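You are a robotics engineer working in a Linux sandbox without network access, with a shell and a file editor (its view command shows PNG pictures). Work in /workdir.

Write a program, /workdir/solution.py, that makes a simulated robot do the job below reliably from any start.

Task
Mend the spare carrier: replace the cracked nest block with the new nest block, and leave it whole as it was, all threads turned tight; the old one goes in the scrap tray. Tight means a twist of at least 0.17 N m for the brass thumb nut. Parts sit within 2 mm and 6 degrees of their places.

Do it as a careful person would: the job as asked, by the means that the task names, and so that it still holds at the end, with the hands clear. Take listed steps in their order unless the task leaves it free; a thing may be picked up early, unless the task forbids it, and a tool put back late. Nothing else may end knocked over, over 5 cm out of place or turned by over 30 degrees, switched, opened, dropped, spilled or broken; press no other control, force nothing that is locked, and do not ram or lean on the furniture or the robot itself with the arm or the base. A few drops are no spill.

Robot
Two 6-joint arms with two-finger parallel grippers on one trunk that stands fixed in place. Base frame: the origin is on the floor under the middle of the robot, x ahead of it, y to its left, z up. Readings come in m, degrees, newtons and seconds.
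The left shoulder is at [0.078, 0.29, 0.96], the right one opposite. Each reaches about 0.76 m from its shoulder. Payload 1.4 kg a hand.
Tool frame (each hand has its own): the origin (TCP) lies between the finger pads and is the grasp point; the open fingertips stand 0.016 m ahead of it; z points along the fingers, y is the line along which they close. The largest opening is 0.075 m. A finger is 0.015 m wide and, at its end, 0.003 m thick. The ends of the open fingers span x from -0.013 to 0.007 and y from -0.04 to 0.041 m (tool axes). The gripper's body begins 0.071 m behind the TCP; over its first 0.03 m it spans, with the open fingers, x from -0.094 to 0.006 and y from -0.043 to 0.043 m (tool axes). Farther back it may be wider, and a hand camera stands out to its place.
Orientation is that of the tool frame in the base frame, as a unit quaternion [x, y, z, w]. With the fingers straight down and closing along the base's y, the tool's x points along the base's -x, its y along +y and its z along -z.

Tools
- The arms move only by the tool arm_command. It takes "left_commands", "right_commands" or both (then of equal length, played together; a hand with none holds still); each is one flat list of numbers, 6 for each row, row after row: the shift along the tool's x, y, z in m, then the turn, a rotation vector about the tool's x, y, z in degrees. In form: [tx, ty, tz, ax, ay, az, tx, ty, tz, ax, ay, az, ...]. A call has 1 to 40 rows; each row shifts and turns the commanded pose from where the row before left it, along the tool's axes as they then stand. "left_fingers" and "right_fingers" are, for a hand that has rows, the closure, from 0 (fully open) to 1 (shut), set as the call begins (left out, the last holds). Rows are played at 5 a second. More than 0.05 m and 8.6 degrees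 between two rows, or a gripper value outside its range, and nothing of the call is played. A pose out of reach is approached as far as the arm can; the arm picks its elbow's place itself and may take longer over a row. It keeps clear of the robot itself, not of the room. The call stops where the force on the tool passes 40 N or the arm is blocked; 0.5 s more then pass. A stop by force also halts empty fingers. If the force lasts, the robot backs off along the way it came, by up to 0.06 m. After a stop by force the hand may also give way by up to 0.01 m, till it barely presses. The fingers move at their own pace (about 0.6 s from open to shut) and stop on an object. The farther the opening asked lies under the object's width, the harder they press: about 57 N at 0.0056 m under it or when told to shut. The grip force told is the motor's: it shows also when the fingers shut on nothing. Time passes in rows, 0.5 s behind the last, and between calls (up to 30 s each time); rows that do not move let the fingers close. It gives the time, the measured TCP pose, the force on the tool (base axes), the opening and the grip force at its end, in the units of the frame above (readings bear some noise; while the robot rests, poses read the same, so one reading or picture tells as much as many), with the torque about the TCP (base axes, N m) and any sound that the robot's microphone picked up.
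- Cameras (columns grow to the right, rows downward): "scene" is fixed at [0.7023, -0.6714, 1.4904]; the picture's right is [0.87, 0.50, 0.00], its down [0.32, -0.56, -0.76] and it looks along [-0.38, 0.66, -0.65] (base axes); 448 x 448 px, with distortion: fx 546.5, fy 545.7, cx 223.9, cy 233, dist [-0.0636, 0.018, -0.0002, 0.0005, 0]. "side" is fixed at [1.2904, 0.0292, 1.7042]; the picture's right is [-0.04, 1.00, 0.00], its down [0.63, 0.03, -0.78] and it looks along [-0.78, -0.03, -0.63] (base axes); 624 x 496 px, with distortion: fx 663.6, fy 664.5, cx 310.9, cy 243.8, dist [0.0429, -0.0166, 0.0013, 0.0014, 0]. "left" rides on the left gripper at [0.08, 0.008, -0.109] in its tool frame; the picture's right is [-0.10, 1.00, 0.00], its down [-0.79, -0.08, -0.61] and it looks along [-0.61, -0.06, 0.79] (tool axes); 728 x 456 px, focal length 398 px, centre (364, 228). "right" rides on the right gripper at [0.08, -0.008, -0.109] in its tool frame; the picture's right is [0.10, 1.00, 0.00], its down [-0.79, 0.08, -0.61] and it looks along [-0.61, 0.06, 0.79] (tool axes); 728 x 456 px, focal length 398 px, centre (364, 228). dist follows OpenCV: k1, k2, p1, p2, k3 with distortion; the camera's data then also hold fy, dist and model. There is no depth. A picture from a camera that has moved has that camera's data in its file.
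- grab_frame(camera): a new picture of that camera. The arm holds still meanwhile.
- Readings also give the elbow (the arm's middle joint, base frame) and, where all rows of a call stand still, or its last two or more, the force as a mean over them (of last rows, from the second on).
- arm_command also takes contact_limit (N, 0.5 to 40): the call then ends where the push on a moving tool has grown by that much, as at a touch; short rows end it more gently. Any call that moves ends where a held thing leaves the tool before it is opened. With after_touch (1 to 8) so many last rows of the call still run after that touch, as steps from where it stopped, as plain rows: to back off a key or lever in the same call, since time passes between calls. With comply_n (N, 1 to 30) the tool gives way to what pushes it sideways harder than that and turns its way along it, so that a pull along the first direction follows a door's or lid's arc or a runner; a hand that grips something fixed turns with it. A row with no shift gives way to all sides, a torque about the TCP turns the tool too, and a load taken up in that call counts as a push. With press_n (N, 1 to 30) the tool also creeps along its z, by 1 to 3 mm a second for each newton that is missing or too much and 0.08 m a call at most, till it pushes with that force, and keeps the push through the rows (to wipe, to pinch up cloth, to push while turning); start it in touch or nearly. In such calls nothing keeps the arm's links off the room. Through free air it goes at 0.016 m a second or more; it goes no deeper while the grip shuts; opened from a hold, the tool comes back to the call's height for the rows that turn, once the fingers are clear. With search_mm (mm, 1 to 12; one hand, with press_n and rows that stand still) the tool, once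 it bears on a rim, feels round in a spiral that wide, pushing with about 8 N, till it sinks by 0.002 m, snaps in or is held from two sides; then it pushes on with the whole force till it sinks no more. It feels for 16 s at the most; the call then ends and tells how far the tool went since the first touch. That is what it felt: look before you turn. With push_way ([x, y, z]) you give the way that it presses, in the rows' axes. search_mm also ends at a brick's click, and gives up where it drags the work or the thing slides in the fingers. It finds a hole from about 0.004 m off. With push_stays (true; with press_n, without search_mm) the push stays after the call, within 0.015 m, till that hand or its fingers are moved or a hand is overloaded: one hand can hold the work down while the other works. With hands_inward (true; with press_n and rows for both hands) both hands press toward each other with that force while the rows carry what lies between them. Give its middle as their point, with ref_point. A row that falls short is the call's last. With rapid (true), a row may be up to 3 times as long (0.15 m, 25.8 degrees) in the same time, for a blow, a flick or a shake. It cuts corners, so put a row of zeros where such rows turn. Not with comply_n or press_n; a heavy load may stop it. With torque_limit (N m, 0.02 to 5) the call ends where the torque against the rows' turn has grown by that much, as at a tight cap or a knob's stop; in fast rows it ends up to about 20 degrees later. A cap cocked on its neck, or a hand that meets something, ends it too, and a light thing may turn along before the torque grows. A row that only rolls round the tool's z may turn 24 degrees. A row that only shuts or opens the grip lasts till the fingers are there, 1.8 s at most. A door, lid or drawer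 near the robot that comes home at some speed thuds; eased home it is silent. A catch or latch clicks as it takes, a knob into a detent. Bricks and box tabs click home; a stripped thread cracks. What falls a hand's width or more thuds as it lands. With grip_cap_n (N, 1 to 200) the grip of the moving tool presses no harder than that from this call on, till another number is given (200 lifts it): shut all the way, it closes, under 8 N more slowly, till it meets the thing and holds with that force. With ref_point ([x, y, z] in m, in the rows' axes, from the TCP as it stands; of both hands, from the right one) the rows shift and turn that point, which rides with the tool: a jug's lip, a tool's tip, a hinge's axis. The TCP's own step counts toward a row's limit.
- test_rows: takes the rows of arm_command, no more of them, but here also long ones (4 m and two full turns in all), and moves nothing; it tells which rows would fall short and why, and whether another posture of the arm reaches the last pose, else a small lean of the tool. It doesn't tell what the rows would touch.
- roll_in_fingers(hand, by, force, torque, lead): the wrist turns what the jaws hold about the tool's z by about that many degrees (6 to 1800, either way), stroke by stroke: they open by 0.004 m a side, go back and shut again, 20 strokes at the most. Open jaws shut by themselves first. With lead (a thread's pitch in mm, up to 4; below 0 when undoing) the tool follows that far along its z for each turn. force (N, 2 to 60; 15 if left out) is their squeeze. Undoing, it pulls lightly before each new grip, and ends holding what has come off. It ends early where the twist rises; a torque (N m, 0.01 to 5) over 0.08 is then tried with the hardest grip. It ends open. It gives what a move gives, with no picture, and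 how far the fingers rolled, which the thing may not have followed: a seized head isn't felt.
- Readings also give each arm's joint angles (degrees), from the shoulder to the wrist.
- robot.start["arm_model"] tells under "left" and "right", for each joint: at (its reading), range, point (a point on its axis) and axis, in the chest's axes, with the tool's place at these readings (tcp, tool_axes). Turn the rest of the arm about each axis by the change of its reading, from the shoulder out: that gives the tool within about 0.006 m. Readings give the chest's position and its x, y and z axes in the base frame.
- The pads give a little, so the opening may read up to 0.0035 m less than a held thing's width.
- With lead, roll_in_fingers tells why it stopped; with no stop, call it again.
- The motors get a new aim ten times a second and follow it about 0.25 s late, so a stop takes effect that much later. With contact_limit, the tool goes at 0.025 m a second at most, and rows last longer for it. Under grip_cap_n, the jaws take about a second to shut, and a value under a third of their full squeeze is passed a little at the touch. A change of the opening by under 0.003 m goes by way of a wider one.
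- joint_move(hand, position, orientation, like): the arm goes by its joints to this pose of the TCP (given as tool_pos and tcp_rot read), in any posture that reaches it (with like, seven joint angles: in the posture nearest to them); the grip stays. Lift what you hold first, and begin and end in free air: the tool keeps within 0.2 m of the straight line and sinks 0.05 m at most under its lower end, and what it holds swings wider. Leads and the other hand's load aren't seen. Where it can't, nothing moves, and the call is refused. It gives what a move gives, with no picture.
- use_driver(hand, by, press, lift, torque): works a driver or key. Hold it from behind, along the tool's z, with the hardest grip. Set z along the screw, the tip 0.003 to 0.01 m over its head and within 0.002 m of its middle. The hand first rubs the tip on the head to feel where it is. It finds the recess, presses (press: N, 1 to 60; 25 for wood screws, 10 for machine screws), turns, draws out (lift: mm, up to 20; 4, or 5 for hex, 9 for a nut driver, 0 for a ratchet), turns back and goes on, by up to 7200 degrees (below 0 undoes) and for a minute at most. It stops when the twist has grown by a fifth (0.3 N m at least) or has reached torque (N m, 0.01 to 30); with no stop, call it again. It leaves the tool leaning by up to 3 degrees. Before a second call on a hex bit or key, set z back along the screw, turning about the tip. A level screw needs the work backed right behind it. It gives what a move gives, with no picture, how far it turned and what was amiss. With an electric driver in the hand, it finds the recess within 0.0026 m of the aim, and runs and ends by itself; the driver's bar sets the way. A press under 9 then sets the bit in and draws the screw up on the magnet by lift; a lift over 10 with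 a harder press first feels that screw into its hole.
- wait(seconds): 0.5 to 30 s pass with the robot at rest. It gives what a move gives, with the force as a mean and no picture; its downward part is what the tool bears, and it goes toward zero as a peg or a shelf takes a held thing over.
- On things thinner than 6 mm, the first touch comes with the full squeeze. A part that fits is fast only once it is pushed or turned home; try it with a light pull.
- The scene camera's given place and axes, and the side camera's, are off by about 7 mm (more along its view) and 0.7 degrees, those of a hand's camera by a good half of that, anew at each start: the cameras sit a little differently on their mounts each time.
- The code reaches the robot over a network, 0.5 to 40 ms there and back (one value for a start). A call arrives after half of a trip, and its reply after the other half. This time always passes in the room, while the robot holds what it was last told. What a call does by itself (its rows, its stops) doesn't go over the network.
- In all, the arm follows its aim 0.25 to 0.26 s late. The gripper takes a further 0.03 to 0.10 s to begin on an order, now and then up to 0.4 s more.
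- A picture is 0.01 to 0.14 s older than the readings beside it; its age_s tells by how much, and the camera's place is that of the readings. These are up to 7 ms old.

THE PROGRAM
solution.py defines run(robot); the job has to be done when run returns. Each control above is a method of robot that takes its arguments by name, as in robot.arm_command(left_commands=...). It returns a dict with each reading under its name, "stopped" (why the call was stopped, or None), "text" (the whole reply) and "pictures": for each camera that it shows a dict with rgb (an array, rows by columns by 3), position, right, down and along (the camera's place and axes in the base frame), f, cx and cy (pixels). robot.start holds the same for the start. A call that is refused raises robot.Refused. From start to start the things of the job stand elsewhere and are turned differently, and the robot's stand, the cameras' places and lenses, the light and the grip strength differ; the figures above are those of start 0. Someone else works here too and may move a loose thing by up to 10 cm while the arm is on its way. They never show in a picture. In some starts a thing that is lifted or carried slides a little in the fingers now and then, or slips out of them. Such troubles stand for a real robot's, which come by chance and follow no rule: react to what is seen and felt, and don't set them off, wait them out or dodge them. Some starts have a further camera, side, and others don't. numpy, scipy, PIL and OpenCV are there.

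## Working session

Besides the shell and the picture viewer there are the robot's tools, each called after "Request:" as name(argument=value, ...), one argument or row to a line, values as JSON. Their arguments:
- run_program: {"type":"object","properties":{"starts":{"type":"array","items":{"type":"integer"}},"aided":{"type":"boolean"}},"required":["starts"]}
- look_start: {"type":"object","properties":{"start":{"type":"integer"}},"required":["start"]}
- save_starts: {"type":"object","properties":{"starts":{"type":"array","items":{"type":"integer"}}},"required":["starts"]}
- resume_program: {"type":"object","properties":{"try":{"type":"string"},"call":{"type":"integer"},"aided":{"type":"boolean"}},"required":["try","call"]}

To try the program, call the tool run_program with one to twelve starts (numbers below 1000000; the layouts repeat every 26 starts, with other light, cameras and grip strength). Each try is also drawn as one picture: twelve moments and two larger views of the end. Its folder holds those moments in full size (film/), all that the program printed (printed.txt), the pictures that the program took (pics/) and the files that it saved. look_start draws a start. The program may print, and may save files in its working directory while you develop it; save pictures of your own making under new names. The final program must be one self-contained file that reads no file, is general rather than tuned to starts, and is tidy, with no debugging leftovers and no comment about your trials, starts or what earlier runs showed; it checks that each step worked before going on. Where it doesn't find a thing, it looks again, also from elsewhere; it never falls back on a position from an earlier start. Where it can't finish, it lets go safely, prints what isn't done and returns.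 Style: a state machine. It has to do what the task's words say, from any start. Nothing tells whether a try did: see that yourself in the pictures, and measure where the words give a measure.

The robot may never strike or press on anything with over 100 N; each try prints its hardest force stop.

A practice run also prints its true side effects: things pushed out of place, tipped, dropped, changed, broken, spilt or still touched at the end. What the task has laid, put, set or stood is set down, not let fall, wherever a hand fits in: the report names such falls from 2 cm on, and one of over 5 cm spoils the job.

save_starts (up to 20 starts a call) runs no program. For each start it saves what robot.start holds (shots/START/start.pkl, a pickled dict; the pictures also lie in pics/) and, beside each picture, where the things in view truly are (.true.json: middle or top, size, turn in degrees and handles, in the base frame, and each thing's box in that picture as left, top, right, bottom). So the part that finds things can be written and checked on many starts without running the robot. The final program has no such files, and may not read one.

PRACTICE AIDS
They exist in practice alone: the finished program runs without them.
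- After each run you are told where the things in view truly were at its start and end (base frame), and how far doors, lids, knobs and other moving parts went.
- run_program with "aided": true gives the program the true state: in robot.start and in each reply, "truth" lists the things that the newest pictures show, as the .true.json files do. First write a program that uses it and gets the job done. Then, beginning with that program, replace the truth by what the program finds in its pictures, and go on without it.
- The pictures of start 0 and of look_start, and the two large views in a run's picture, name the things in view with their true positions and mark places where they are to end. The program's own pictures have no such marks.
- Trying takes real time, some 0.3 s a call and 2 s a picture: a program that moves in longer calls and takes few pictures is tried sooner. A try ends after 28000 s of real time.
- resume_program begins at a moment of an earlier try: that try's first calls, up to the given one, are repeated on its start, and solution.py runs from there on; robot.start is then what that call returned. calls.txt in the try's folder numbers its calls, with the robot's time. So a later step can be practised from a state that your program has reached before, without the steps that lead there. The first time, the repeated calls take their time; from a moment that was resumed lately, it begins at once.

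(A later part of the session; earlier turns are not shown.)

```bash
cd /workdir; cat dev/job.py
```

```text
from core import *


# ---------------------------------------------------------------- what is known of the bench

BLOCK_FACES = [(x, y, 24) for x in (-18, -11, 11, 18) for y in (-18, -9, 0, 9, 18)]
TRAY_FLOOR = [(x, y, 4) for x in (-45, 0, 45) for y in (-58, -29, 0, 29, 58)]
TRAY_FLOOR_HEIGHT = 4.0
OLD, NEW = 'brown', 'yellow'


def forward_of(pose, direction=0.0):
    """The pose of a thing that looks the same when turned by half a turn, with its x nearer to the direction."""
    return pose if abs(wrap(heading(pose) - direction)) <= 90 else pose @ at(yaw=180)


def first(found):
    return next((item for item in found if item is not None), None)


class Bench:
    """Finds the things in pictures, and keeps the poses of the carrier and its parts."""

    def __init__(self, robot):
        self.robot = robot
        self.cameras = [name for name in ('scene', 'side') if name in robot.start['pictures']]
        self.carrier, self.known = None, {}
        self.parts = {'block': (BLOCK, np.eye(4))}
        for end in (1, -1):
            self.parts['strap', end] = STRAP, at(0, end * STUD, STRAP_FOOT)
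            self.parts['nut', end] = NUT, at(0, end * STUD, STRAP_TOP)
        self.unsure = set()

    def overviews(self):
        for name in self.cameras:
            yield View(self.robot.grab_frame(camera=name)['pictures'][name])

    def solids(self, but=None):
        """The carrier and its parts as they stand, for hiding what lies behind them."""
        parts = [(shape, self.carrier @ pose) for name, (shape, pose) in self.parts.items() if name != but]
        return [(CARRIER, self.carrier)] + parts

    def assembly(self):
        """The outline of the carrier with those parts whose place is certain."""
        shape = Outline([(CARRIER, np.eye(4))] + [part for name, part in self.parts.items() if name not in self.unsure])
        shape.parts += [self.parts[name] for name in self.unsure if name in self.parts]
        return shape

    def spot_carrier(self, view):
        """The carrier anywhere in a picture, starting from patches that may be a nut or the old block."""
        shape = self.assembly()
        seeds = [(place, (-STUD, STUD)) for place in view.patches('yellow', PLATE + 0.03, 700)[:6]]
        seeds += [(place, (0,)) for place in view.patches(OLD, PLATE + 0.02, 2400)[:3]]
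        for place, shifts in seeds:
            poses = [level(place, PLATE, yaw) @ at(y=y) for yaw in range(-90, 90, 5) for y in shifts]
            pose, share, count = view.match(shape, poses, 12, spread(10, 8, 2, 3))
            if share > 0.55 and count > 200:
                return pose
        return None

    def see(self, arm, view=None, held=()):
        """A picture from the hand, by which the carrier's pose and the arm's errors are put right."""
        view, shape, pose = view or arm.look(), self.assembly(), None
        known = self.known.get(arm.hand)
        if known is not None:
            pose, share, count = view.match(shape, [known @ at(z=z) for z in (-3, 0, 3)], 7, spread(5, 4, 1, 1.5), held)
        if known is None or share < 0.55 or count < 80:
            near = self.carrier if known is None else known
            poses = [near @ at(z=z, yaw=yaw) for yaw in range(-12, 13, 3) for z in (-15, -5, 5, 15)]
            pose, share, count = view.match(shape, poses, 46, spread(20, 15, 4, 5), held)
            if share < 0.55 or count < 120:
                pose = self.spot_carrier(view)
        if pose is None:
            self.known.pop(arm.hand, None)
            raise Trouble('the carrier is not where it was last seen')
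        moved = known is None or (np.abs(offset(pose, known))[[0, 1, 5]] > (6, 6, 2.5)).any()
        if moved and known is not None:
            self.known.clear()
        self.carrier = self.known[arm.hand] = arm.learn(levelled(pose, PLATE) if moved else known, pose, moved)
        view.pose = self.carrier @ inv(pose) @ view.pose
        return view

    def nut_rise(self, view, end):
        """How far (mm) a nut stands above its seat."""
        others = self.solids(('nut', end))
        poses = [self.carrier @ at(0, end * STUD, STRAP_TOP + rise) for rise in np.arange(-1, 9, 0.5)]
        start = view.search(NUT, poses, blur=1, others=others)[0]
        pose, share, count = view.fit(NUT, start, spread(0.1, 3, 0.1, 0.01), (3, 2, 2), others)
        if share < 0.5 or count < 25:
            raise Trouble('a thumb nut is not seen on its stud')
        height = offset(pose, self.carrier)[2]
        self.parts['nut', end] = NUT, at(0, end * STUD, height)
        return height - STRAP_TOP

    def strap_state(self, view, end):
        """How far (degrees) a strap's heel is swung toward the robot, and its height (mm) over the plate."""
        others, fits = self.solids(('strap', end)), []
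        poses = [self.carrier @ self.strap_pose(end, angle, height)
                 for angle in range(-30, 150, 2) for height in self.strap_rests(angle)]
        for start in view.search(STRAP, poses, blur=2, others=others, keep=5):
            fits.append(view.fit(STRAP, start, spread(0.4, 1.5, 1.5, 3), (4, 3, 2, 2), others))
        pose, share, count = max(fits, key=lambda fit: fit[1] * fit[2] ** 0.5)
        if share < 0.5 or count < 25:
            raise Trouble('a strap clamp is not seen on its stud')
        local = inv(self.carrier) @ pose
        angle, height = wrap(end * heading(local) - 60, 180) + 60, local[2, 3] / MM
        self.parts['strap', end] = STRAP, self.strap_pose(end, angle, height)
        return angle, height

    @staticmethod
    def strap_rests(angle):
        """The heights at which a strap may lie: on its support, on the support's lugs, or on the plate."""
        return [height for height, low, high in ((10, -8, 8), (14, -30, -2), (14, 2, 80), (0, 70, 110),
                                                 (10, 70, 80), (14, 100, 150)) if low <= angle <= high]

    @staticmethod
    def strap_pose(end, angle, height):
        """A strap's pose on the carrier, with y toward its heel."""
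        return at(0, end * STUD, height, end * angle + (0 if end > 0 else 180))

    def block_near(self, view, colour, poses, reach, sigma):
        pose, share, count = view.match(BLOCK, poses, reach, sigma, self.solids('block'))
        return pose if share > 0.52 and count > 60 and view.share_of(colour, pose, BLOCK_FACES) > 0.5 else None

    def spot_block(self, view, colour, near=None):
        """A loose block anywhere in a picture, standing on the bench, in a tray or on the carrier."""
        places = view.patches(colour, TABLE + 0.02, 4200)[:5]
        if near is not None:
            places = sorted(places + [near[:2, 3]], key=lambda place: np.linalg.norm(place - near[:2, 3]))
        heights = TABLE + 0.003, TABLE + 0.014, PLATE + 0.003
        return first(self.block_near(view, colour, [level(place, z, yaw) for yaw in range(-90, 90, 6) for z in heights],
                                     24, spread(10, 10, 6, 4)) for place in places)

    def tray_near(self, view, poses, reach, others=()):
        pose, share, count = view.match(TRAY, poses, reach, spread(10, 3, 1, 3), self.solids() + list(others))
        found = share > 0.36 and count > 40 and view.share_of('orange', pose, TRAY_FLOOR) > 0.5
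        return levelled(pose, TABLE) if found else None

    def spot_tray(self, view):
        return first(self.tray_near(view, [level(place, TABLE, yaw) for yaw in range(-90, 90, 4)], 20)
                     for place in view.patches('orange', TABLE + 0.02, 21000)[:2])


# ---------------------------------------------------------------- the job

LOOSE = 5.35        # mm that a nut is undone: the strap clears its lugs and the nut stays on the thread
PITCH = 1.0         # mm of a nut's thread
TIGHT = 0.17        # N m
NUT_GRIP, STRAP_GRIP, BLOCK_GRIP = 30.0, 40.0, 50.0
SWUNG = 88.0        # degrees that a strap is swung to free the block
CARRY = 15.0        # mm over the plate at which a block passes above the pins and below the loosened nuts
LANE = -55.0        # x of the free strip along the front of the plate
HOVER = 58.0        # mm over the plate at which the fingertips clear everything on the carrier
ROOM = 5.0          # degrees that every joint keeps from its limit
OWN_HAND = {1: 'left', -1: 'right'}


class Job:
    """The state machine. Each state looks first, does one step, checks it and names the next state."""
    TRIES = 5

    def __init__(self, robot):
        self.robot, self.bench = robot, Bench(robot)
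        self.arms = {hand: Arm(robot, hand) for hand in ('left', 'right')}
        self.arm, self.parked = self.arms['left'], set()
        self.end, self.wanted = 1, OLD
        self.block, self.tray, self.in_hand = None, None, None
        self.tight = {1: True, -1: True}
        self.left_to_do = ['free the cracked block', 'put it in the scrap tray', 'seat the new block',
                           'clamp it and tighten the nuts']
        self.state, self.failures = 'survey', {}

    def run(self):
        while self.state != 'finish':
            self.step()
        for arm in self.arms.values():
            self.guarded(self.park, arm)
        print('Not done: %s.' % '; '.join(self.left_to_do) if self.left_to_do else 'The carrier is mended.')

    def step(self):
        try:
            self.state = getattr(self, self.state)()
        except (Trouble, self.robot.Refused) as trouble:
            print('%s: %s' % (self.state, trouble))
            key = self.state, self.end, self.wanted
            self.failures[key] = self.failures.get(key, 0) + 1
            self.guarded(self.let_go)
            self.guarded(self.back_off)
            if self.failures[key] >= self.TRIES:
                self.state = 'finish'
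            elif self.state in ('scrap', 'seat', 'hand_over'):
                self.state = 'pick'

    def guarded(self, action, *arguments):
        for _ in range(2):
            try:
                return action(*arguments)
            except (Trouble, self.robot.Refused) as trouble:
                print('%s: %s' % (action.__name__, trouble))

    def done(self, step):
        if step in self.left_to_do:
            self.left_to_do.remove(step)

    # ------------------------------------------------------------ getting about

    @property
    def carrier(self):
        return self.bench.known.get(self.arm.hand, self.bench.carrier)

    def let_go(self):
        """Sets a held block down on whatever lies below it, and frees the fingers."""
        arm = self.arm
        if self.in_hand is not None and arm.opening > 30:
            for _ in range(12):
                before = arm.pose
                arm.move(lifted(before, -9), pace=3)
                if before[2, 3] - arm.pose[2, 3] < 3 * MM:
                    break
            self.block = arm.pose @ self.in_hand
        self.in_hand = None
        arm.jaws(min(75, max(arm.opening + 12, 34)))

    def back_off(self):
        arm = self.arm
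        rise = (PLATE - arm.pose[2, 3]) / MM + HOVER + FINGERTIP
        if rise > 0 and arm.posture(lifted(arm.pose, rise)) is not None:
            arm.move(lifted(arm.pose, rise), pace=10)
        elif rise > 0:
            arm.follow([arm.raised(arm.joints, arm.pose[2, 3] + rise * MM * part / 6) for part in range(1, 7)])
        if arm.astray:
            arm.restart()

    def park(self, arm):
        if arm.hand not in self.parked:
            side = 1 if arm.hand == 'left' else -1
            arm.travel(grip_pose(250, 470 * side, 1000, 30 * side))
            self.parked.add(arm.hand)

    def use(self, hand):
        """Makes way for an arm; one that has not seen the carrier yet looks at it from well above."""
        self.park(self.arms['left' if hand == 'right' else 'right'])
        self.parked.discard(hand)
        self.arm = self.arms[hand]
        for attempt in range(3):
            if hand in self.bench.known:
                break
            if attempt:
                self.park(self.arm)
                self.parked.discard(hand)
                self.find_carrier()
            self.view_from_above(self.bench.carrier, (0, 35, -35)[attempt])
            self.guarded(self.bench.see, self.arm)
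        if hand not in self.bench.known:
            raise Trouble('the %s hand does not see the carrier' % hand)
        return self.arm

    def view_from_above(self, thing, turn=0.0):
        """Brings the open hand to where its camera looks down on a thing."""
        arm = self.arm
        x, y = thing[:2, 3] - arm.chain.points[0, :2]
        facing = level(thing[:2, 3], PLATE, np.degrees(np.arctan2(y, x)))
        pose = first(pose for ahead in (15, -25, -65, -105, -145) for pitch in (12, 22)
                     for pose in [facing @ grip_pose(ahead, 0, 95, turn, pitch)] if arm.room(pose) > ROOM)
        if pose is None:
            raise Trouble('the %s hand cannot get near enough to look' % arm.hand)
        if arm.opening < 70:
            arm.jaws(75)
        arm.travel(pose)

    def find_carrier(self):
        pose = first(self.bench.spot_carrier(view) for view in self.bench.overviews())
        if pose is not None:
            self.bench.carrier = levelled(pose, PLATE)
        return pose is not None

    # ------------------------------------------------------------ states

    def survey(self):
        """Finds the carrier, from the fixed cameras or else by looking along the bench."""
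        for arm in self.arms.values():
            self.park(arm)
        if not self.find_carrier():
            pose = first(self.bench.spot_carrier(view) for view in self.sweep())
            if pose is None:
                raise Trouble('the carrier is not to be seen')
            self.bench.carrier = levelled(pose, PLATE)
        return 'loosen'

    def sweep(self):
        """Pictures from the hands, from several places over the bench."""
        for hand, side in (('left', 1), ('right', -1)):
            self.park(self.arms['left' if hand == 'right' else 'right'])
            self.parked.discard(hand)
            self.arm = self.arms[hand]
            self.arm.jaws(75)
            for yaw in (-40, -10, 20):
                self.arm.travel(at(0, 300 * side, 0, yaw * side) @ grip_pose(420, 0, 980, 0, 15))
                yield self.arm.look()

    def loosen(self):
        """Undoes a thumb nut as far as its thread safely allows."""
        self.tight[self.end] = False
        nut = self.reach_nut(1)
        for _ in range(8):
            if nut.rise > LOOSE - 0.12:
                self.leave_nut(nut)
                return 'swing_out'
            self.run_nut(nut, LOOSE)
        raise Trouble('the thumb nut does not come loose')

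    def swing_out(self):
        """Lifts a strap out of its support and lays it crosswise beside the block."""
        self.swing(SWUNG, 0.0)
        if self.end > 0:
            self.end = -1
            return 'loosen'
        self.done('free the cracked block')
        self.block = self.carrier
        return 'pick'

    def pick(self):
< truncated lines 323-525 >
...ng < 26:
            raise Trouble('the fingers shut to %.0f mm, not on the nut' % self.arm.opening)

    def run_nut(self, nut, goal):
        """Up to three strokes toward a height of the nut; then the count of turns is checked by a picture."""
        for _ in range(3):
            wanted = (goal - nut.rise) * nut.way / PITCH * 360
            if wanted < 30:
                break
            self.take_nut(nut, nut.start, NUT_GRIP)
            self.roll(nut, nut.start + nut.way * min(wanted, abs(nut.stop - nut.start)), True)
            self.arm.jaws(39)
        seen = self.bench.nut_rise(self.bench.see(self.arm), self.end)
        nut.rise = float(np.clip(nut.rise, seen - 0.2, seen + 0.2))

    def snug(self, nut):
        """Tightens by small steps; the twist is the reading less that of the same steps with an empty hand."""
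        arm, middle = self.arm, (nut.start + nut.stop) / 2
        half = min(45, (nut.start - nut.stop) / 2)
        yaws = np.linspace(middle + half, middle - half, 9)
        self.roll(nut, yaws[0], False)
        arm.settle(self.nut_pose(nut, yaws[0]), 2.2, 1.7, 4)
        friction = []
        for yaw in yaws[1:]:
            self.roll(nut, yaw, False, rest=3)
            friction.append(arm.moment[2])
        friction = np.convolve(np.pad(friction, 1, 'edge'), [0.25, 0.5, 0.25], 'valid')
        force = NUT_GRIP
        for _ in range(7):
            self.take_nut(nut, yaws[0], force)
            twists = []
            for yaw, idle in zip(yaws[1:], friction):
                self.roll(nut, yaw, True, rest=3)
                twists.append(arm.moment[2] - idle)
                if np.mean(twists[-2:]) > 1.7 * TIGHT or len(twists) > 3 and np.median(twists[-4:]) > 1.3 * TIGHT:
                    arm.jaws(39)
                    if self.bench.nut_rise(self.bench.see(arm), self.end) > 1.0:
                        raise Trouble('the thumb nut is stiff but stands above its seat')
                    return
            arm.jaws(39)
            if np.median(twists) > 0.5 * TIGHT:
                force += 7
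        raise Trouble('the thumb nut does not get tight')

    # ------------------------------------------------------------ the straps

    def heel_pose(self, pitch, angle, height, carrier=None):
        """The fingers across a strap's heel, leaning outward so that they keep off the nut."""
        carrier = self.carrier if carrier is None else carrier
        return carrier @ Bench.strap_pose(self.end, angle, height) @ grip_pose(0, 20.3, 10.8, -90, pitch)

    def swing(self, goal, rest):
        """Takes a strap by its heel, lifts it against the nut, swings it to an angle and lays it down."""
        bench, end = self.bench, self.end
        arm = self.use(OWN_HAND[end])
        pitch = first(pitch for pitch in (33, 37, 41) if arm.room(
            *[self.heel_pose(pitch, angle, height) for angle in (0, 45, 90) for height in (0, 40)]) > ROOM)
        if pitch is None:
            raise Trouble('a strap clamp is out of reach')
        bench.unsure.add(('strap', end))
        arm.jaws(33)
        angle = wrap(end * heading(bench.parts['strap', end][1]) - 60, 180) + 60
        for _ in range(3):
            arm.travel(self.heel_pose(pitch, angle, 42))
            view, before = bench.see(arm), angle
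            angle, height = bench.strap_state(view, end)
            if abs(angle - before) < 15:
                break
        if not self.lies(angle, height, goal, rest):
            top = STRAP_FOOT + bench.nut_rise(view, end)
            self.take_heel(pitch, angle, height)
            self.lift_heel(pitch, angle, top)
            turn = np.linspace(angle, goal, int(abs(goal - angle) / 7) + 2)[1:]
            arm.move(*[self.heel_pose(pitch, step, top + 4) for step in turn])
            self.lay_heel(pitch, goal, rest, top)
            arm.jaws(31)
            arm.move(self.heel_pose(pitch, goal, rest) @ at(z=-22), self.heel_pose(pitch, goal, 42), pace=8)
            angle, height = bench.strap_state(bench.see(arm), end)
        if not self.lies(angle, height, goal, rest):
            raise Trouble('the strap lies at %.0f degrees and %.0f mm, not at %.0f and %.0f' % (angle, height, goal, rest))

    @staticmethod
    def lies(angle, height, goal, rest):
        return abs(angle - goal) < (4.2 if rest else 6) and abs(height - rest) < 2

    def take_heel(self, pitch, angle, height):
        arm = self.arm
        arm.move(self.heel_pose(pitch, angle, height) @ at(z=-14), pace=10)
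        arm.settle(self.heel_pose(pitch, angle, height) @ at(z=-14), 1.5, 2, 4)
        self.bench.see(arm)
        arm.move(self.heel_pose(pitch, angle, height), pace=4)
        arm.settle(self.heel_pose(pitch, angle, height), 1.2, 1.0, 4)
        arm.jaws(0, STRAP_GRIP)
        self.check_heel()

    def check_heel(self):
        if not 16.5 < self.arm.opening < 21:
            raise Trouble('the fingers are %.0f mm apart, not on the strap' % self.arm.opening)

    def heel_height(self, pitch, angle):
        return offset(self.arm.pose @ inv(self.heel_pose(pitch, angle, 0)) @ self.carrier, self.carrier)[2]

    def lift_heel(self, pitch, angle, top):
        arm = self.arm
        start = self.bench.parts['strap', self.end][1][2, 3] - arm.pose[2, 3]
        for extra in (4, 7):
            arm.move(self.heel_pose(pitch, angle, top + extra), pace=4)
            self.bench.see(arm)
            self.check_heel()
            if (start + arm.pose[2, 3]) / MM > top - 1.0:
                return
        raise Trouble('the strap does not rise to the nut')

    def lay_heel(self, pitch, angle, rest, top):
        """Lowers the strap; where it stays on a lug or an edge, it is rocked to and fro."""
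        arm = self.arm
        self.check_heel()
        self.bench.see(arm)
        arm.settle(self.heel_pose(pitch, angle, top - 0.5), 1.0, 2.5, 3)
        for rock in (0, 4, -4, 8, -8):
            arm.move(self.heel_pose(pitch, angle + rock, rest - 2), pace=4)
            if rock:
                arm.move(self.heel_pose(pitch, angle, rest - 2), pace=4)
            if arm.miss(self.heel_pose(pitch, angle, rest))[2] > -2 * MM:
                break
        arm.settle(self.heel_pose(pitch, angle, rest), 1.2, 3, 2)

    # ------------------------------------------------------------ the blocks

    @staticmethod
    def block_grip(block, pitch):
        """The fingers on the two ends of a block's raised middle."""
        return block @ grip_pose(3, 0, 18, 0, pitch)

    def over(self, block, pitch):
        return self.block_grip(level(block[:2, 3], PLATE + (HOVER - 18) * MM, heading(block)), pitch)

    def in_tray(self, block):
        x, y, z = offset(block, self.tray)[:3]
        return abs(x) < 48 and abs(y) < 60 and z < 20

    def seated(self, block):
        miss = offset(forward_of(block, heading(self.carrier)), self.carrier)
        return (np.abs(miss) < (1.5, 1.5, 1.5, 2, 2.5, 2.5)).all()

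    def find_tray(self, near=None):
        """Finds the scrap tray, with the arms out of the way if need be."""
        bench = self.bench
        self.tray = first(bench.spot_tray(view) for view in bench.overviews())
        if self.tray is None and self.in_hand is None:
            for arm in self.arms.values():
                self.park(arm)
            self.tray = first(bench.spot_tray(view) for views in (bench.overviews(), self.sweep()) for view in views)
        if self.tray is None:
            if self.in_hand is not None:
                self.carry(*self.route(self.carrier @ at(LANE, 0, CARRY)))
            raise Trouble('the scrap tray is not to be seen')

    def find_block(self):
        """Finds a loose block: where it was last, else by the fixed cameras, else by looking along the bench."""
        bench, last, self.block = self.bench, self.block, None
        if last is not None and self.arm.hand not in self.parked:
            self.view_from_above(last)
            self.block = bench.spot_block(self.arm.look(), self.wanted, last)
        if self.block is not None:
            return
        for views in (bench.overviews(), self.cleared(), self.sweep()):
            rough = first(bench.spot_block(view, self.wanted) for view in views)
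            if rough is not None:
                self.use(min(self.arms, key=lambda hand: np.linalg.norm(self.arms[hand].chain.points[0, :2] - rough[:2, 3])))
                self.view_from_above(rough)
                self.block = bench.spot_block(self.arm.look(), self.wanted, rough)
                if self.block is not None:
                    return
        raise Trouble('the %s block is not to be seen' % self.wanted)

    def cleared(self):
        """Pictures from the fixed cameras with both arms out of the way."""
        for arm in self.arms.values():
            self.park(arm)
        yield from self.bench.overviews()

    def see_block(self):
        """The block's pose afresh, from the hand above it."""
        bench, arm = self.bench, self.arm
        if 'block' in bench.parts:
            bench.see(arm)
            return self.carrier @ bench.parts['block'][1]
        view = arm.look()
        poses = [self.block @ at(z=z, yaw=yaw) for z in (-4, 0, 4) for yaw in (-6, -3, 0, 3, 6)]
        pose = bench.block_near(view, self.wanted, poses, 16, spread(8, 4, 2, 4))
        if pose is None:
            raise Trouble('the block is no longer where it was')
        upright = np.degrees(np.arccos(pose[2, 2])) < 4
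        return levelled(pose, pose[2, 3]) if upright else pose

    def spot_in_tray(self, arm, tray, in_hand):
        """Where in the scrap tray the arm can best set the block down, or None."""
        spots = []
        for x, y in ((0, 0), (-8, 0), (0, 20), (0, -20), (-8, 20), (-8, -20)):
            for yaw in range(-75, 76, 15):
                spot = level(apply(forward_of(tray), (x * MM, y * MM, 0))[:2], TABLE + TRAY_FLOOR_HEIGHT * MM, yaw)
                room = arm.room(*[lifted(spot, z) @ inv(in_hand) for z in (0, 55)])
                if room > ROOM:
                    spots.append((min(room, 18) - 0.3 * abs(x) - 0.1 * abs(y) - 0.03 * abs(yaw), len(spots), spot))
        return max(spots)[2] if spots else None

    def plan_pick(self):
        """The hand, its pitch and its heading for taking the block, and whether it gets to the goal with it."""
        plans = []
        for hand, arm in self.arms.items():
            carrier = self.bench.known.get(hand, self.bench.carrier)
            for block in (self.block, self.block @ at(yaw=180)):
                for pitch in (28, 33, 38):
                    grip = self.block_grip(block, pitch)
                    room = arm.room(grip, self.over(block, pitch))
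                    camera = offset(grip @ arm.mount, carrier)
                    if room < ROOM or camera[2] < 75 and np.hypot(camera[0], abs(camera[1]) - STUD) < 55:
                        continue
                    in_hand = inv(grip) @ block
                    if self.wanted == OLD:
                        direct = self.spot_in_tray(arm, self.tray, in_hand) is not None
                    else:
                        direct = arm.room(*[carrier @ at(z=z) @ inv(in_hand) for z in (0, 38)]) > ROOM
                    worth = 100 * direct + min(room, 15) - pitch + 5 * (hand == self.arm.hand) - 0.05 * abs(heading(block))
                    plans.append((worth, hand, pitch, heading(block), direct))
        if not plans:
            raise Trouble('the block is out of reach')
        return max(plans)[1:]

    def route(self, goal):
        """Poses for a held block that lead to a goal round the front of the nuts, or else over them."""
        start = self.arm.pose @ self.in_hand
        (x0, y0), (x1, y1) = offset(start, self.carrier)[:2], offset(goal, self.carrier)[:2]
        turn = heading(self.carrier)
        if np.hypot(x1 - x0, y1 - y0) < 30 or min(abs(y0), abs(y1)) > 115 and y0 * y1 > 0:
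            return [goal]
        between = abs(x0) < 25 and abs(y0) < 5 and abs(wrap(heading(start) - turn)) < 6
        if not between and x0 > LANE + 10 and abs(y0) < 125:
            high = PLATE + 0.05
            return [level(start[:2, 3], high, heading(start)), level(goal[:2, 3], high, heading(goal)), goal]
        height = max(start[2, 3], goal[2, 3]) if not between else PLATE + CARRY * MM
        entry = level(apply(self.carrier, (LANE * MM, np.clip(y0, -125, 125) * MM, 0))[:2], height, turn)
        leave = level(apply(self.carrier, (LANE * MM, np.clip(y1, -100, 100) * MM, 0))[:2], goal[2, 3], turn)
        return [entry, leave, goal]

    def carry(self, *poses, pace=14.0):
        """Moves the held block through poses, and checks that it is still held."""
        arm = self.arm
        try:
            arm.move(*[pose @ inv(self.in_hand) for pose in poses], pace=pace)
        finally:
            self.block = arm.pose @ self.in_hand
        if arm.opening < 38:
            raise Trouble('the block has slipped out of the fingers')

    def hold_at(self, pose, within):
        self.carry(self.carrier @ pose, pace=6)
        self.arm.settle(self.carrier @ pose @ inv(self.in_hand), within, 1.2)

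    def measure_in_hand(self, view):
        """Finds how the block sits in the fingers, where it may have slid or tipped."""
        tool = self.arm.pose
        held = tool @ self.in_hand
        pinch = inv(held) @ tool @ at(z=8)
        poses = [held @ pinch @ at(pitch=pitch) @ inv(pinch) @ at(z=z) for pitch in range(-18, 19, 3) for z in (-6, -3, 0, 3)]
        sigma = np.r_[np.array([4, 1.0, 4]) * MM, np.radians([1.5, 6, 1.5])]
        pose, share, count = view.match(BLOCK, poses, 6, sigma)
        if share < 0.45 or count < 40:
            raise Trouble('the block is not seen in the fingers')
        self.in_hand = inv(view.pose @ inv(self.arm.mount)) @ pose

    def see_held(self):
        view = self.arm.look()
        self.measure_in_hand(view)
        self.bench.see(self.arm, view, [(BLOCK, self.arm.pose @ self.in_hand)])

    def press_home(self):
        """Lowers the block from just over the pins, circling a little if it does not sink; tells if it is down."""
        for radius in (0, 1.2, 2.4):
            circle = [at(radius * np.cos(a), radius * np.sin(a), 2) for a in np.arange(8 * (radius > 0)) * np.pi / 4]
            self.carry(*[self.carrier @ pose for pose in circle + [at(z=-3)]], pace=2.5)
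            if offset(self.block, self.carrier)[2] < 3:
                self.see_held()
                miss = offset(self.arm.pose @ self.in_hand, self.carrier)
                if miss[2] < 2 and np.abs(miss[3:5]).max() < 3:
                    return True
        return False

    def set_down(self, spot):
        """Presses the block lightly on to what bears it, lets go and lifts the hand clear."""
        arm = self.arm
        self.carry(lifted(spot, -3), pace=3)
        arm.move(arm.pose)
        arm.jaws(57)
        self.in_hand = None
        arm.move(lifted(arm.pose, 20), pace=7)
        self.back_off()


def run(robot):
    Job(robot).run()
```

```bash
cd /workdir; sed -n 320,530p dev/job.py
```

```text
        return 'pick'

    def pick(self):
        """Takes the wanted block, wherever it is, with a hand that can also bring it to its goal."""
        bench = self.bench
        if self.wanted == OLD:
            self.find_tray()
        if 'block' in bench.parts:
            self.block = self.carrier @ bench.parts['block'][1]
        else:
            self.find_block()
        if self.wanted == OLD and self.in_tray(self.block):
            return self.scrapped()
        hand, pitch, turn, direct = self.plan_pick()
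        arm = self.use(hand)
        if 'block' in bench.parts:
            self.block = self.carrier @ bench.parts['block'][1]
        arm.jaws(58)
        self.block = forward_of(self.block, turn)
        arm.travel(self.over(self.block, pitch))
        self.block = forward_of(self.see_block(), turn)
        arm.move(lifted(self.block_grip(self.block, pitch), 18))
        arm.settle(lifted(self.block_grip(self.block, pitch), 18), 1.5, 3)
        self.block = forward_of(self.see_block(), turn)
        grip = self.block_grip(self.block, pitch)
        arm.move(grip, pace=5)
        arm.settle(grip, 2, 1.5, 3)
        arm.jaws(0, BLOCK_GRIP)
        bench.parts.pop('block', None)
        if not 40 < arm.opening < 46.5:
            raise Trouble('the fingers shut to %.0f mm, not on the block' % arm.opening)
        self.in_hand = inv(arm.pose) @ self.block
        raised = level(self.block[:2, 3], max(self.block[2, 3] + 0.006, PLATE + CARRY * MM), heading(self.block))
        self.carry(raised, pace=4)
        self.measure_in_hand(arm.look())
        arm.settle(raised @ inv(self.in_hand), 2.5, 2, 3)
        return 'hand_over' if not direct else 'scrap' if self.wanted == OLD else 'seat'

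    def scrap(self):
        """Sets the cracked block down in the scrap tray."""
        arm = self.arm
        for _ in range(3):
            spot = self.spot_in_tray(arm, self.tray, self.in_hand)
            if spot is None:
                raise Trouble('the scrap tray is out of reach')
            above = level(spot[:2, 3], PLATE + 0.021, heading(spot))
            self.carry(*self.route(above))
            view = arm.look()
            self.measure_in_hand(view)
            tray = self.bench.tray_near(view, [self.tray @ at(yaw=yaw) for yaw in range(-12, 13, 3)], 30,
                                        [(BLOCK, arm.pose @ self.in_hand)])
            before, self.tray = self.tray, tray
            if tray is None:
                self.find_tray(before)
            if np.linalg.norm(self.tray[:2, 3] - before[:2, 3]) < 0.04:
                break
        spot = self.spot_in_tray(arm, self.tray, self.in_hand)
        if spot is None:
            raise Trouble('the scrap tray is out of reach')
        self.carry(level(spot[:2, 3], above[2, 3], heading(spot)), lifted(spot, 6), pace=6)
        self.set_down(spot)
        self.block = self.bench.spot_block(arm.look(), OLD, spot)
        if self.block is None or not self.in_tray(self.block):
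            raise Trouble('the cracked block is not seen in the scrap tray')
        return self.scrapped()

    def scrapped(self):
        self.done('put it in the scrap tray')
        self.wanted, self.block = NEW, None
        return 'pick'

    def hand_over(self):
        """Sets the block down on the front of the plate, where either hand can take it."""
        spot = self.carrier @ at(LANE)
        self.carry(*self.route(lifted(spot, CARRY)))
        self.see_held()
        spot = self.carrier @ at(LANE)
        self.carry(lifted(spot, 6), pace=5)
        self.set_down(spot)
        return 'pick'

    def seat(self):
        """Slides the new block in under the nuts and lowers it on to the two pins."""
        arm = self.arm
        self.carry(*self.route(self.carrier @ at(LANE, 0, CARRY)))
        self.see_held()
        self.hold_at(at(-36, 0, CARRY), 1.5)
        for _ in range(4):
            self.hold_at(at(0, 0, CARRY - 1), 1.0)
            for _ in range(4):
                self.see_held()
                miss = offset(arm.pose @ self.in_hand, self.carrier)
                if np.hypot(*miss[:2]) + 0.55 * abs(miss[5]) < 0.9 and miss[2] < 12.5:
                    break
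                self.hold_at(at(0, 0, 10.5), 0.45)
            if self.press_home():
                break
        else:
            self.carry(self.carrier @ at(0, 0, CARRY), self.carrier @ at(LANE, 0, CARRY), pace=6)
            raise Trouble('the new block does not go on to the pins')
        self.set_down(self.carrier)
        view = self.bench.see(arm)
        self.block = self.bench.block_near(view, NEW, [self.carrier @ at(z=z) for z in (0, 4, 8)], 5, spread(3, 4, 4, 3))
        if self.block is None or not self.seated(self.block):
            raise Trouble('the new block is not seen sitting flat on the pins')
        self.bench.parts['block'] = BLOCK, np.eye(4)
        self.done('seat the new block')
        self.end = 1
        return 'swing_in'

    def swing_in(self):
        """Lifts a strap, swings its toe over the block and lowers its heel into the support."""
        self.swing(0.0, STRAP_FOOT)
        return 'tighten'

    def tighten(self):
        """Runs a thumb nut down, and then turns it by steps till the twist is felt to be enough."""
        nut = self.reach_nut(-1)
        for _ in range(8):
            if nut.rise < 0.4:
                break
            self.run_nut(nut, 0.25)
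        else:
            raise Trouble('the thumb nut does not run down')
        self.snug(nut)
        self.tight[self.end] = True
        self.leave_nut(nut)
        if self.tight[-self.end]:
            return 'inspect'
        self.end = -self.end
        return 'swing_in'

    def inspect(self):
        """Looks the whole carrier over, and goes back to whatever is not right."""
        bench = self.bench
        arm = self.use(self.arm.hand)
        self.view_from_above(self.carrier)
        view = bench.see(arm)
        block = bench.block_near(view, NEW, [self.carrier], 4, spread(3, 3, 3, 3))
        if block is None or not self.seated(block):
            raise Trouble('the new block is not seen in its place')
        for self.end in (1, -1):
            angle, height = bench.strap_state(view, self.end)
            if abs(angle) > 6 or abs(height - STRAP_FOOT) > 2 or bench.nut_rise(view, self.end) > 1.5:
                raise Trouble('a clamp does not sit as it should')
        self.done('clamp it and tighten the nuts')
        return 'finish'

    # ------------------------------------------------------------ the nuts

    def plan_turns(self, pitches, enough):
        """The hand, pitch and range of yaw with which the nut is best turned."""
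        plans, yaws = [], np.arange(-170, 171, 5)
        for hand in OWN_HAND[self.end], OWN_HAND[-self.end]:
            carrier = self.bench.known.get(hand, self.bench.carrier)
            for pitch in pitches:
                run = []
                for yaw in yaws:
                    poses = [carrier @ grip_pose(0, self.end * STUD, z, yaw, pitch) for z in (28, HOVER - 8)]
                    run = run + [yaw] if self.arms[hand].room(*poses) > ROOM + 2 else []
                    if len(run) > 8:
                        worth = min(run[-1] - run[0], enough) - 5 * pitch + 40 * (hand == self.arm.hand)
                        plans.append((worth + 0.01 * len(run), hand, pitch, float(run[0]), float(run[-1])))
        if not plans:
            raise Trouble('a thumb nut is out of reach')
        return max(plans)[1:]

    def nut_pose(self, nut, yaw, above=0.0):
        height = STRAP_TOP + max(nut.rise, 0) + 4.5 + 8 * np.sin(np.radians(nut.pitch)) + above
        return self.carrier @ grip_pose(0, self.end * STUD, height, yaw, nut.pitch)

    def reach_nut(self, way):
        """Puts the open fingers round the nut, ready for a stroke: way is 1 to undo it and -1 to do it up."""
        hand, pitch, low, high = self.plan_turns((10, 15, 20, 25), 220)
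        arm, nut = self.use(hand), SimpleNamespace(pitch=pitch, way=way, rise=0.0, yaw=0.0)
        nut.start, nut.stop = (low, high)[::way]
        self.bench.unsure.add(('nut', self.end))
        arm.jaws(39)
        for nut.yaw in (nut.stop, (low + high) / 2, nut.start):
            arm.travel(self.carrier @ grip_pose(0, self.end * STUD, HOVER - 4, nut.yaw, pitch))
            view = self.bench.see(arm)
        nut.rise = self.bench.nut_rise(view, self.end)
        arm.settle(self.nut_pose(nut, nut.yaw, 16), 2, 3)
        arm.move(self.nut_pose(nut, nut.yaw), pace=5)
        return nut

    def leave_nut(self, nut):
        self.bench.unsure.discard(('nut', self.end))
        self.arm.move(self.carrier @ grip_pose(0, self.end * STUD, HOVER, nut.yaw, nut.pitch), pace=10)

    def roll(self, nut, yaw, holding, **options):
        """Turns the hand about the stud: with the thread if it holds the nut, else in a low arch."""
        count = int(abs(yaw - nut.yaw) / (16 if holding else 20)) + 1
        poses, start, rise = [], nut.yaw, nut.rise
        for share in np.arange(1, count + 1) / count:
            nut.yaw = start + share * (yaw - start)
            nut.rise = rise + holding * (nut.yaw - start) / 360 * PITCH
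            poses.append(self.nut_pose(nut, nut.yaw, 0 if holding else 2 * min(1, 4 * share, 4 * (1 - share))))
        self.arm.move(*poses, swing=24, **options)

    def take_nut(self, nut, yaw, force):
        if nut.yaw != yaw:
            self.roll(nut, yaw, False)
        self.arm.settle(self.nut_pose(nut, yaw), 2.2, 1.7, 4)
        self.arm.jaws(0, force)
        if not 20.5 < self.arm.opening < 26:
            raise Trouble('the fingers shut to %.0f mm, not on the nut' % self.arm.opening)

    def run_nut(self, nut, goal):
        """Up to three strokes toward a height of the nut; then the count of turns is checked by a picture."""
        for _ in range(3):
```

```bash
cd /workdir; sed -n 392,466p dev/core.py; cat dev/devrun.py; cat dev/sends.py; cat dev/off.py
```

```text
            offsets, weights = self.nearest_edges(pixels, normals, brighter, radius)
            targets, own = pixels + offsets[:, None] * normals, shape.points[chosen]
            for turn in range(6):
                local = inv(self.pose) @ pose
                points = apply(local, own)
                miss = ((targets - self.project(points)) * normals).sum(1)
                slope = np.c_[normals, -(normals * points[:, :2]).sum(1) / points[:, 2]]
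                slope = (slope * self.focal[0] / points[:, 2:]) @ local[:3, :3]
                slope = np.c_[slope, np.cross(own, slope)]
                trust = weights / (1 + (miss / max(0.6, 0.5 * radius * 0.7 ** turn)) ** 2) ** 2
                normal = slope.T @ (slope * trust[:, None]) + np.diag(sigma ** -2.0)
                pose = pose @ twist(np.linalg.solve(normal, slope.T @ (trust * miss) - untwist(back @ pose) / sigma ** 2))
        return pose, float(((np.abs(miss) < 0.9) & (weights > 0.25)).mean()), int(chosen.sum())

    def match(self, shape, poses, reach, sigma, others=()):
        """Searches and then fits; gives the best of the fits."""
        scale = self.focal[0] * MM / np.linalg.norm(poses[0][:3, 3] - self.pose[:3, 3])
        step = 2.0 if reach > 10 else 1.0
        blur = int(np.clip(round(0.6 * step * scale), 1, 3))
        starts = self.search(shape, poses, reach, step, blur, others, keep=3)
        radii = (3 * blur + 1, 2 * blur + 1, blur + 1, 2, 2)
        return max((self.fit(shape, start, sigma, radii, others) for start in starts), key=lambda fit: fit[1] * fit[2] ** 0.5)


def level(place, height, yaw=0.0):
    """An upright pose at a place on the bench (m)."""
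    return frame(at(yaw=yaw)[:3, :3], (place[0], place[1], height))


def levelled(pose, height):
    return level(pose[:2, 3], height, heading(pose))


# ---------------------------------------------------------------- an arm

class Chain:
    """The kinematics of the six moving joints."""
    JOINTS = [0, 1, 3, 4, 5, 6]

    def __init__(self, start, hand):
        model, chest = start['arm_model'][hand], frame(np.array(start['chest axes']).T, start['chest position'])
        self.zero = np.radians(model['at'])[self.JOINTS]
        self.limits = np.radians(model['range'])[self.JOINTS]
        self.points = apply(chest, model['point'])[self.JOINTS]
        axes = (np.array(model['axis']) @ chest[:3, :3].T)[self.JOINTS]
        self.axes = axes / np.linalg.norm(axes, axis=1, keepdims=True)
        tool = chest @ frame(np.array(model['tool_axes']).T, model['tcp'])
        self.tool = frame(Rotation.from_matrix(tool[:3, :3]).as_matrix(), tool[:3, 3])

    def forward(self, joints):
        """The tool's pose and its Jacobian."""
        moved, points, axes = np.eye(4), np.zeros((6, 3)), np.zeros((6, 3))
        for i, (point, axis) in enumerate(zip(self.points, self.axes)):
            points[i], axes[i] = apply(moved, point), moved[:3, :3] @ axis
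            turn = rotation(axis * (joints[i] - self.zero[i]))
            moved = moved @ frame(turn, point - turn @ point)
        pose = moved @ self.tool
        return pose, np.vstack([np.cross(axes, pose[:3, 3] - points).T, axes.T])

    def solve(self, goal, joints):
        for _ in range(40):
            pose, jacobian = self.forward(joints)
            miss = gap(pose, goal)
            if np.abs(miss).max() < 1e-5:
                return joints
            step = np.linalg.solve(jacobian.T @ jacobian + 1e-5 * np.eye(6), jacobian.T @ miss)
            joints = joints + step * min(1, 0.3 / np.abs(step).max())
        return None


class Arm:
    """Moves a hand to true poses: allows for the joints' friction and for the error of their readings."""
    FRICTION = np.radians([0.3, 1.5, 0.6, 0.5, 0.6, 0.5])
    SMALLEST = np.radians([0.08, 0.7, 0.2, 0.12, 0.12, 0.4])
    STRAIGHTEST = 35.0
import sys; sys.path.append('/workdir/dev')
import time, traceback, pickle, os
import job, core
from job import *
from dbg import *
VERB=[True]
def log(*a): print(*a, flush=True)
class Log(Count):
    """logs calls"""
    def __getattr__(s,name):
        f=getattr(s.r,name)
        def g(**k):
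            s.n+=1; r=f(**k); s.clock=r.get('clock',getattr(s,'clock',0)); s.last=r
            if r.get('stopped'): log('   STOP call',s.n,r['stopped'])
            return r
        return g
J=[None]
def patch(cls,name,after):
    f=getattr(cls,name)
    def g(self,*a,**k):
        r=f(self,*a,**k); after(self,r,*a,**k); return r
    g.__name__=name; setattr(cls,name,g)
def n(): return J[0].robot.n if J[0] else 0
def rel(arm):
    j=J[0]; C=j.bench.known.get(arm.hand,j.bench.carrier)
    if C is None: return None
    return (apply(inv(C)@arm.pose@at(-1,0,FINGERTIP),np.zeros(3))*1e3).round(1)
def a_see(b,view,arm,v0=None,held=()):
    log(f'   [{n()}] see {arm.hand} C',(b.carrier[:2,3]*1e3).round(1),round(heading(b.carrier),1),'tip',rel(arm),'F',arm.force.round(1),'op',round(arm.opening,1))
    if VERB[0]: draw(view,b.solids()+list(held),1.0,f'v{n():04d}.jpg')
patch(Bench,'see',a_see)
patch(Bench,'nut_rise',lambda b,r,v,e: log(f'   [{n()}] nut {e} rise {r:.2f}'))
patch(Bench,'strap_state',lambda b,r,v,e: log(f'   [{n()}] strap {e}',np.round(r,1)))
def a_block(b,r,view,colour,*a):
    log(f'   [{n()}] block_near {colour}',None if r is None else ((r[:3,3]*1e3).round(1),'rel',offset(r,b.carrier).round(1)))
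    if r is not None and VERB[0]: draw(view,[(BLOCK,r)],1.0,f'b{n():04d}.jpg')
patch(Bench,'block_near',a_block)
def a_tray(b,r,view,*a):
    log(f'   [{n()}] tray_near',None if r is None else ((r[:3,3]*1e3).round(1),round(heading(r),1)))
    if r is not None and VERB[0]: draw(view,[(TRAY,r)],1.0,f't{n():04d}.jpg')
patch(Bench,'tray_near',a_tray)
patch(Arm,'settle',lambda a,r,goal,*x,**k: log(f'   [{n()}] settle miss',mm(a.miss(goal)),'F',a.force.round(1)))
patch(Arm,'jaws',lambda a,r,o,*x,**k: log(f'   [{n()}] jaws {o} -> {a.opening:.1f} tip',rel(a),'F',a.force.round(1)) if o==0 else None)
def a_held(j,r,view):
    log(f'   [{n()}] held rel',offset(j.arm.pose@j.in_hand,j.carrier).round(1),'in hand',mm(untwist(j.in_hand)))
    if VERB[0]: draw(view,[(BLOCK,view.pose@inv(j.arm.mount)@j.in_hand)],1.0,f'h{n():04d}.jpg')
patch(Job,'measure_in_hand',a_held)
patch(Job,'plan_turns',lambda j,r,*a: log('   plan_turns',r))
patch(Job,'plan_pick',lambda j,r,*a: log('   plan_pick',r))
def a_roll(j,r,nut,yaw,holding,**o):
    if o.get('rest'): log(f'   [{n()}] roll {yaw:.0f} hold {holding} Mz {j.arm.moment[2]:.3f} F',j.arm.force.round(1))
patch(Job,'roll',a_roll)
SENDS=[]
_send=Arm.send
def send(self,commands,**o):
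    q0,l0,lag=self.joints.copy(),self.lead(),self.lag.copy(); who=[f.name for f in traceback.extract_stack()[-5:-1]]
    try: _send(self,commands,**o)
    finally: SENDS.append(dict(n=n(),hand=self.hand,who=who,q0=q0,l0=l0,lag=lag,q1=self.joints.copy(),l1=self.lead(),rows=len(commands),F=self.force,M=self.moment,op=self.opening))
Arm.send=send
def go(robot,ck=None,until=None,setup=None,verbose=True,tries=None):
    VERB[0]=verbose
    if ck:
        j=pickle.load(open(ck,'rb')); j.robot=Log(robot,j.robot); j.bench.robot=j.robot
        for a in j.arms.values(): a.robot=j.robot
    else:
        j=Job(Log(robot))
    J[0]=j
    if tries: j.TRIES=tries
    if setup: setup(j)
    try:
        while j.state!='finish':
            log(f'== {j.state} end {j.end} {j.wanted} call {j.robot.n} clock {j.robot.__dict__.get("clock",0):.0f} real {time.time()-j.robot.t0:.0f}')
            pickle.dump(j,open(f'ck{j.robot.n}.pkl','wb'))
            if until and until(j): break
            j.step()
        else: j.run()
    except Exception:
        traceback.print_exc(file=sys.stdout)
    pickle.dump(SENDS,open('sends.pkl','wb'))
    log('\n'*60); log(f'== end call {j.robot.n} clock {j.robot.__dict__.get("clock",0):.0f} real {time.time()-j.robot.t0:.0f}')
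    return j
import sys; sys.path.append('/workdir/dev')
from off import *
R,a,b=sys.argv[1],int(sys.argv[2]),int(sys.argv[3])
S=pickle.load(open(f'/workdir/runs/{R}/sends.pkl','rb')); j=ck(R,0)
d=lambda v: ' '.join(f'{x:6.2f}' for x in np.degrees(v))
for s in S:
    if a<=s['n']<=b:
        ch=j.arms[s['hand']].chain; tip=lambda q: (ch.forward(q)[0]@at(-1,0,FINGERTIP))[:3,3]*1e3
        print(s['n'],s['hand'][0],'/'.join(s['who'][-3:])[-28:].rjust(28),s['rows'],'tip',tip(s['q1']).round(1),'cmd-',(tip(s['q1']+s['l1'])-tip(s['q1'])).round(1),'F',s['F'],'op',round(s['op'],1))
        if len(sys.argv)>4: print('      dq',d(s['q1']-s['q0']),'| lead',d(s['l1']),'| q',np.degrees(s['q1']).round(0),'\n      lag-',d(s['lag'][0]),'lag+',d(s['lag'][1]))
import sys; sys.path.append('/workdir/dev')
import json,glob
from PIL import Image
from job import *; from dbg import *
def pic(run,name):
    d=json.load(open(f'/workdir/runs/{run}/pics/{name}.json')); d['rgb']=np.array(Image.open(f'/workdir/runs/{run}/pics/{name}.png').convert('RGB')); return d
def ck(run,n): return pickle.load(open(f'/workdir/runs/{run}/ck{n}.pkl','rb'))
def crop(view,things,box,s):
    im=draw(view,things,s); x0,y0,x1,y1=box; return im[int(y0*s):int(y1*s),int(x0*s):int(x1*s)]
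import re,os
def names(run):
    calls=[int(l.split()[0]) for l in open(f'/workdir/runs/{run}/calls.txt') if 'grab_frame' in l]
    files=sorted([f[:-4] for f in os.listdir(f'/workdir/runs/{run}/pics') if f.endswith('.png') and not f.startswith('000')],key=lambda f:int(f.split('_')[0]))
    return dict(zip(calls[-len(files):],files))
def cks(run): return sorted(int(f[2:-4]) for f in os.listdir(f'/workdir/runs/{run}') if f.startswith('ck'))
def replay_view(run,n,op):
    """job state of the checkpoint before n, and the view of call n with the carrier fitted"""
    name=names(run)[n]; hand=name.split('_')[1]; K=cks(run); j=ck(run,max(k for k in K if k<n)); j2=ck(run,min([k for k in K if k>=n]+[K[-1]]))
    arm=j2.arms[hand]; b=j.bench; v=View(pic(run,name)); read=v.pose@inv(arm.nominal_mount)
    q=arm.posture(read); v.pose=nudged(read,arm.correction(q))@arm.mount; v.mask_fingers(arm.mount,op)
    b.parts={k:({'s':STRAP,'n':NUT}[k[0][0]] if k!='block' else BLOCK,p[1]) for k,p in b.parts.items()}
    b.unsure|={('strap',1),('strap',-1)}
    C=j2.bench.known.get(hand,j2.bench.carrier)
    P,sh,c=v.match(b.assembly(),[C@at(z=z,yaw=y) for y in range(-6,7,3) for z in (-8,0,8)],30,spread(20,15,4,5))
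    b.carrier=levelled(P,PLATE); v.pose=b.carrier@inv(P)@v.pose
    return j,v,(round(sh,2),c)
```

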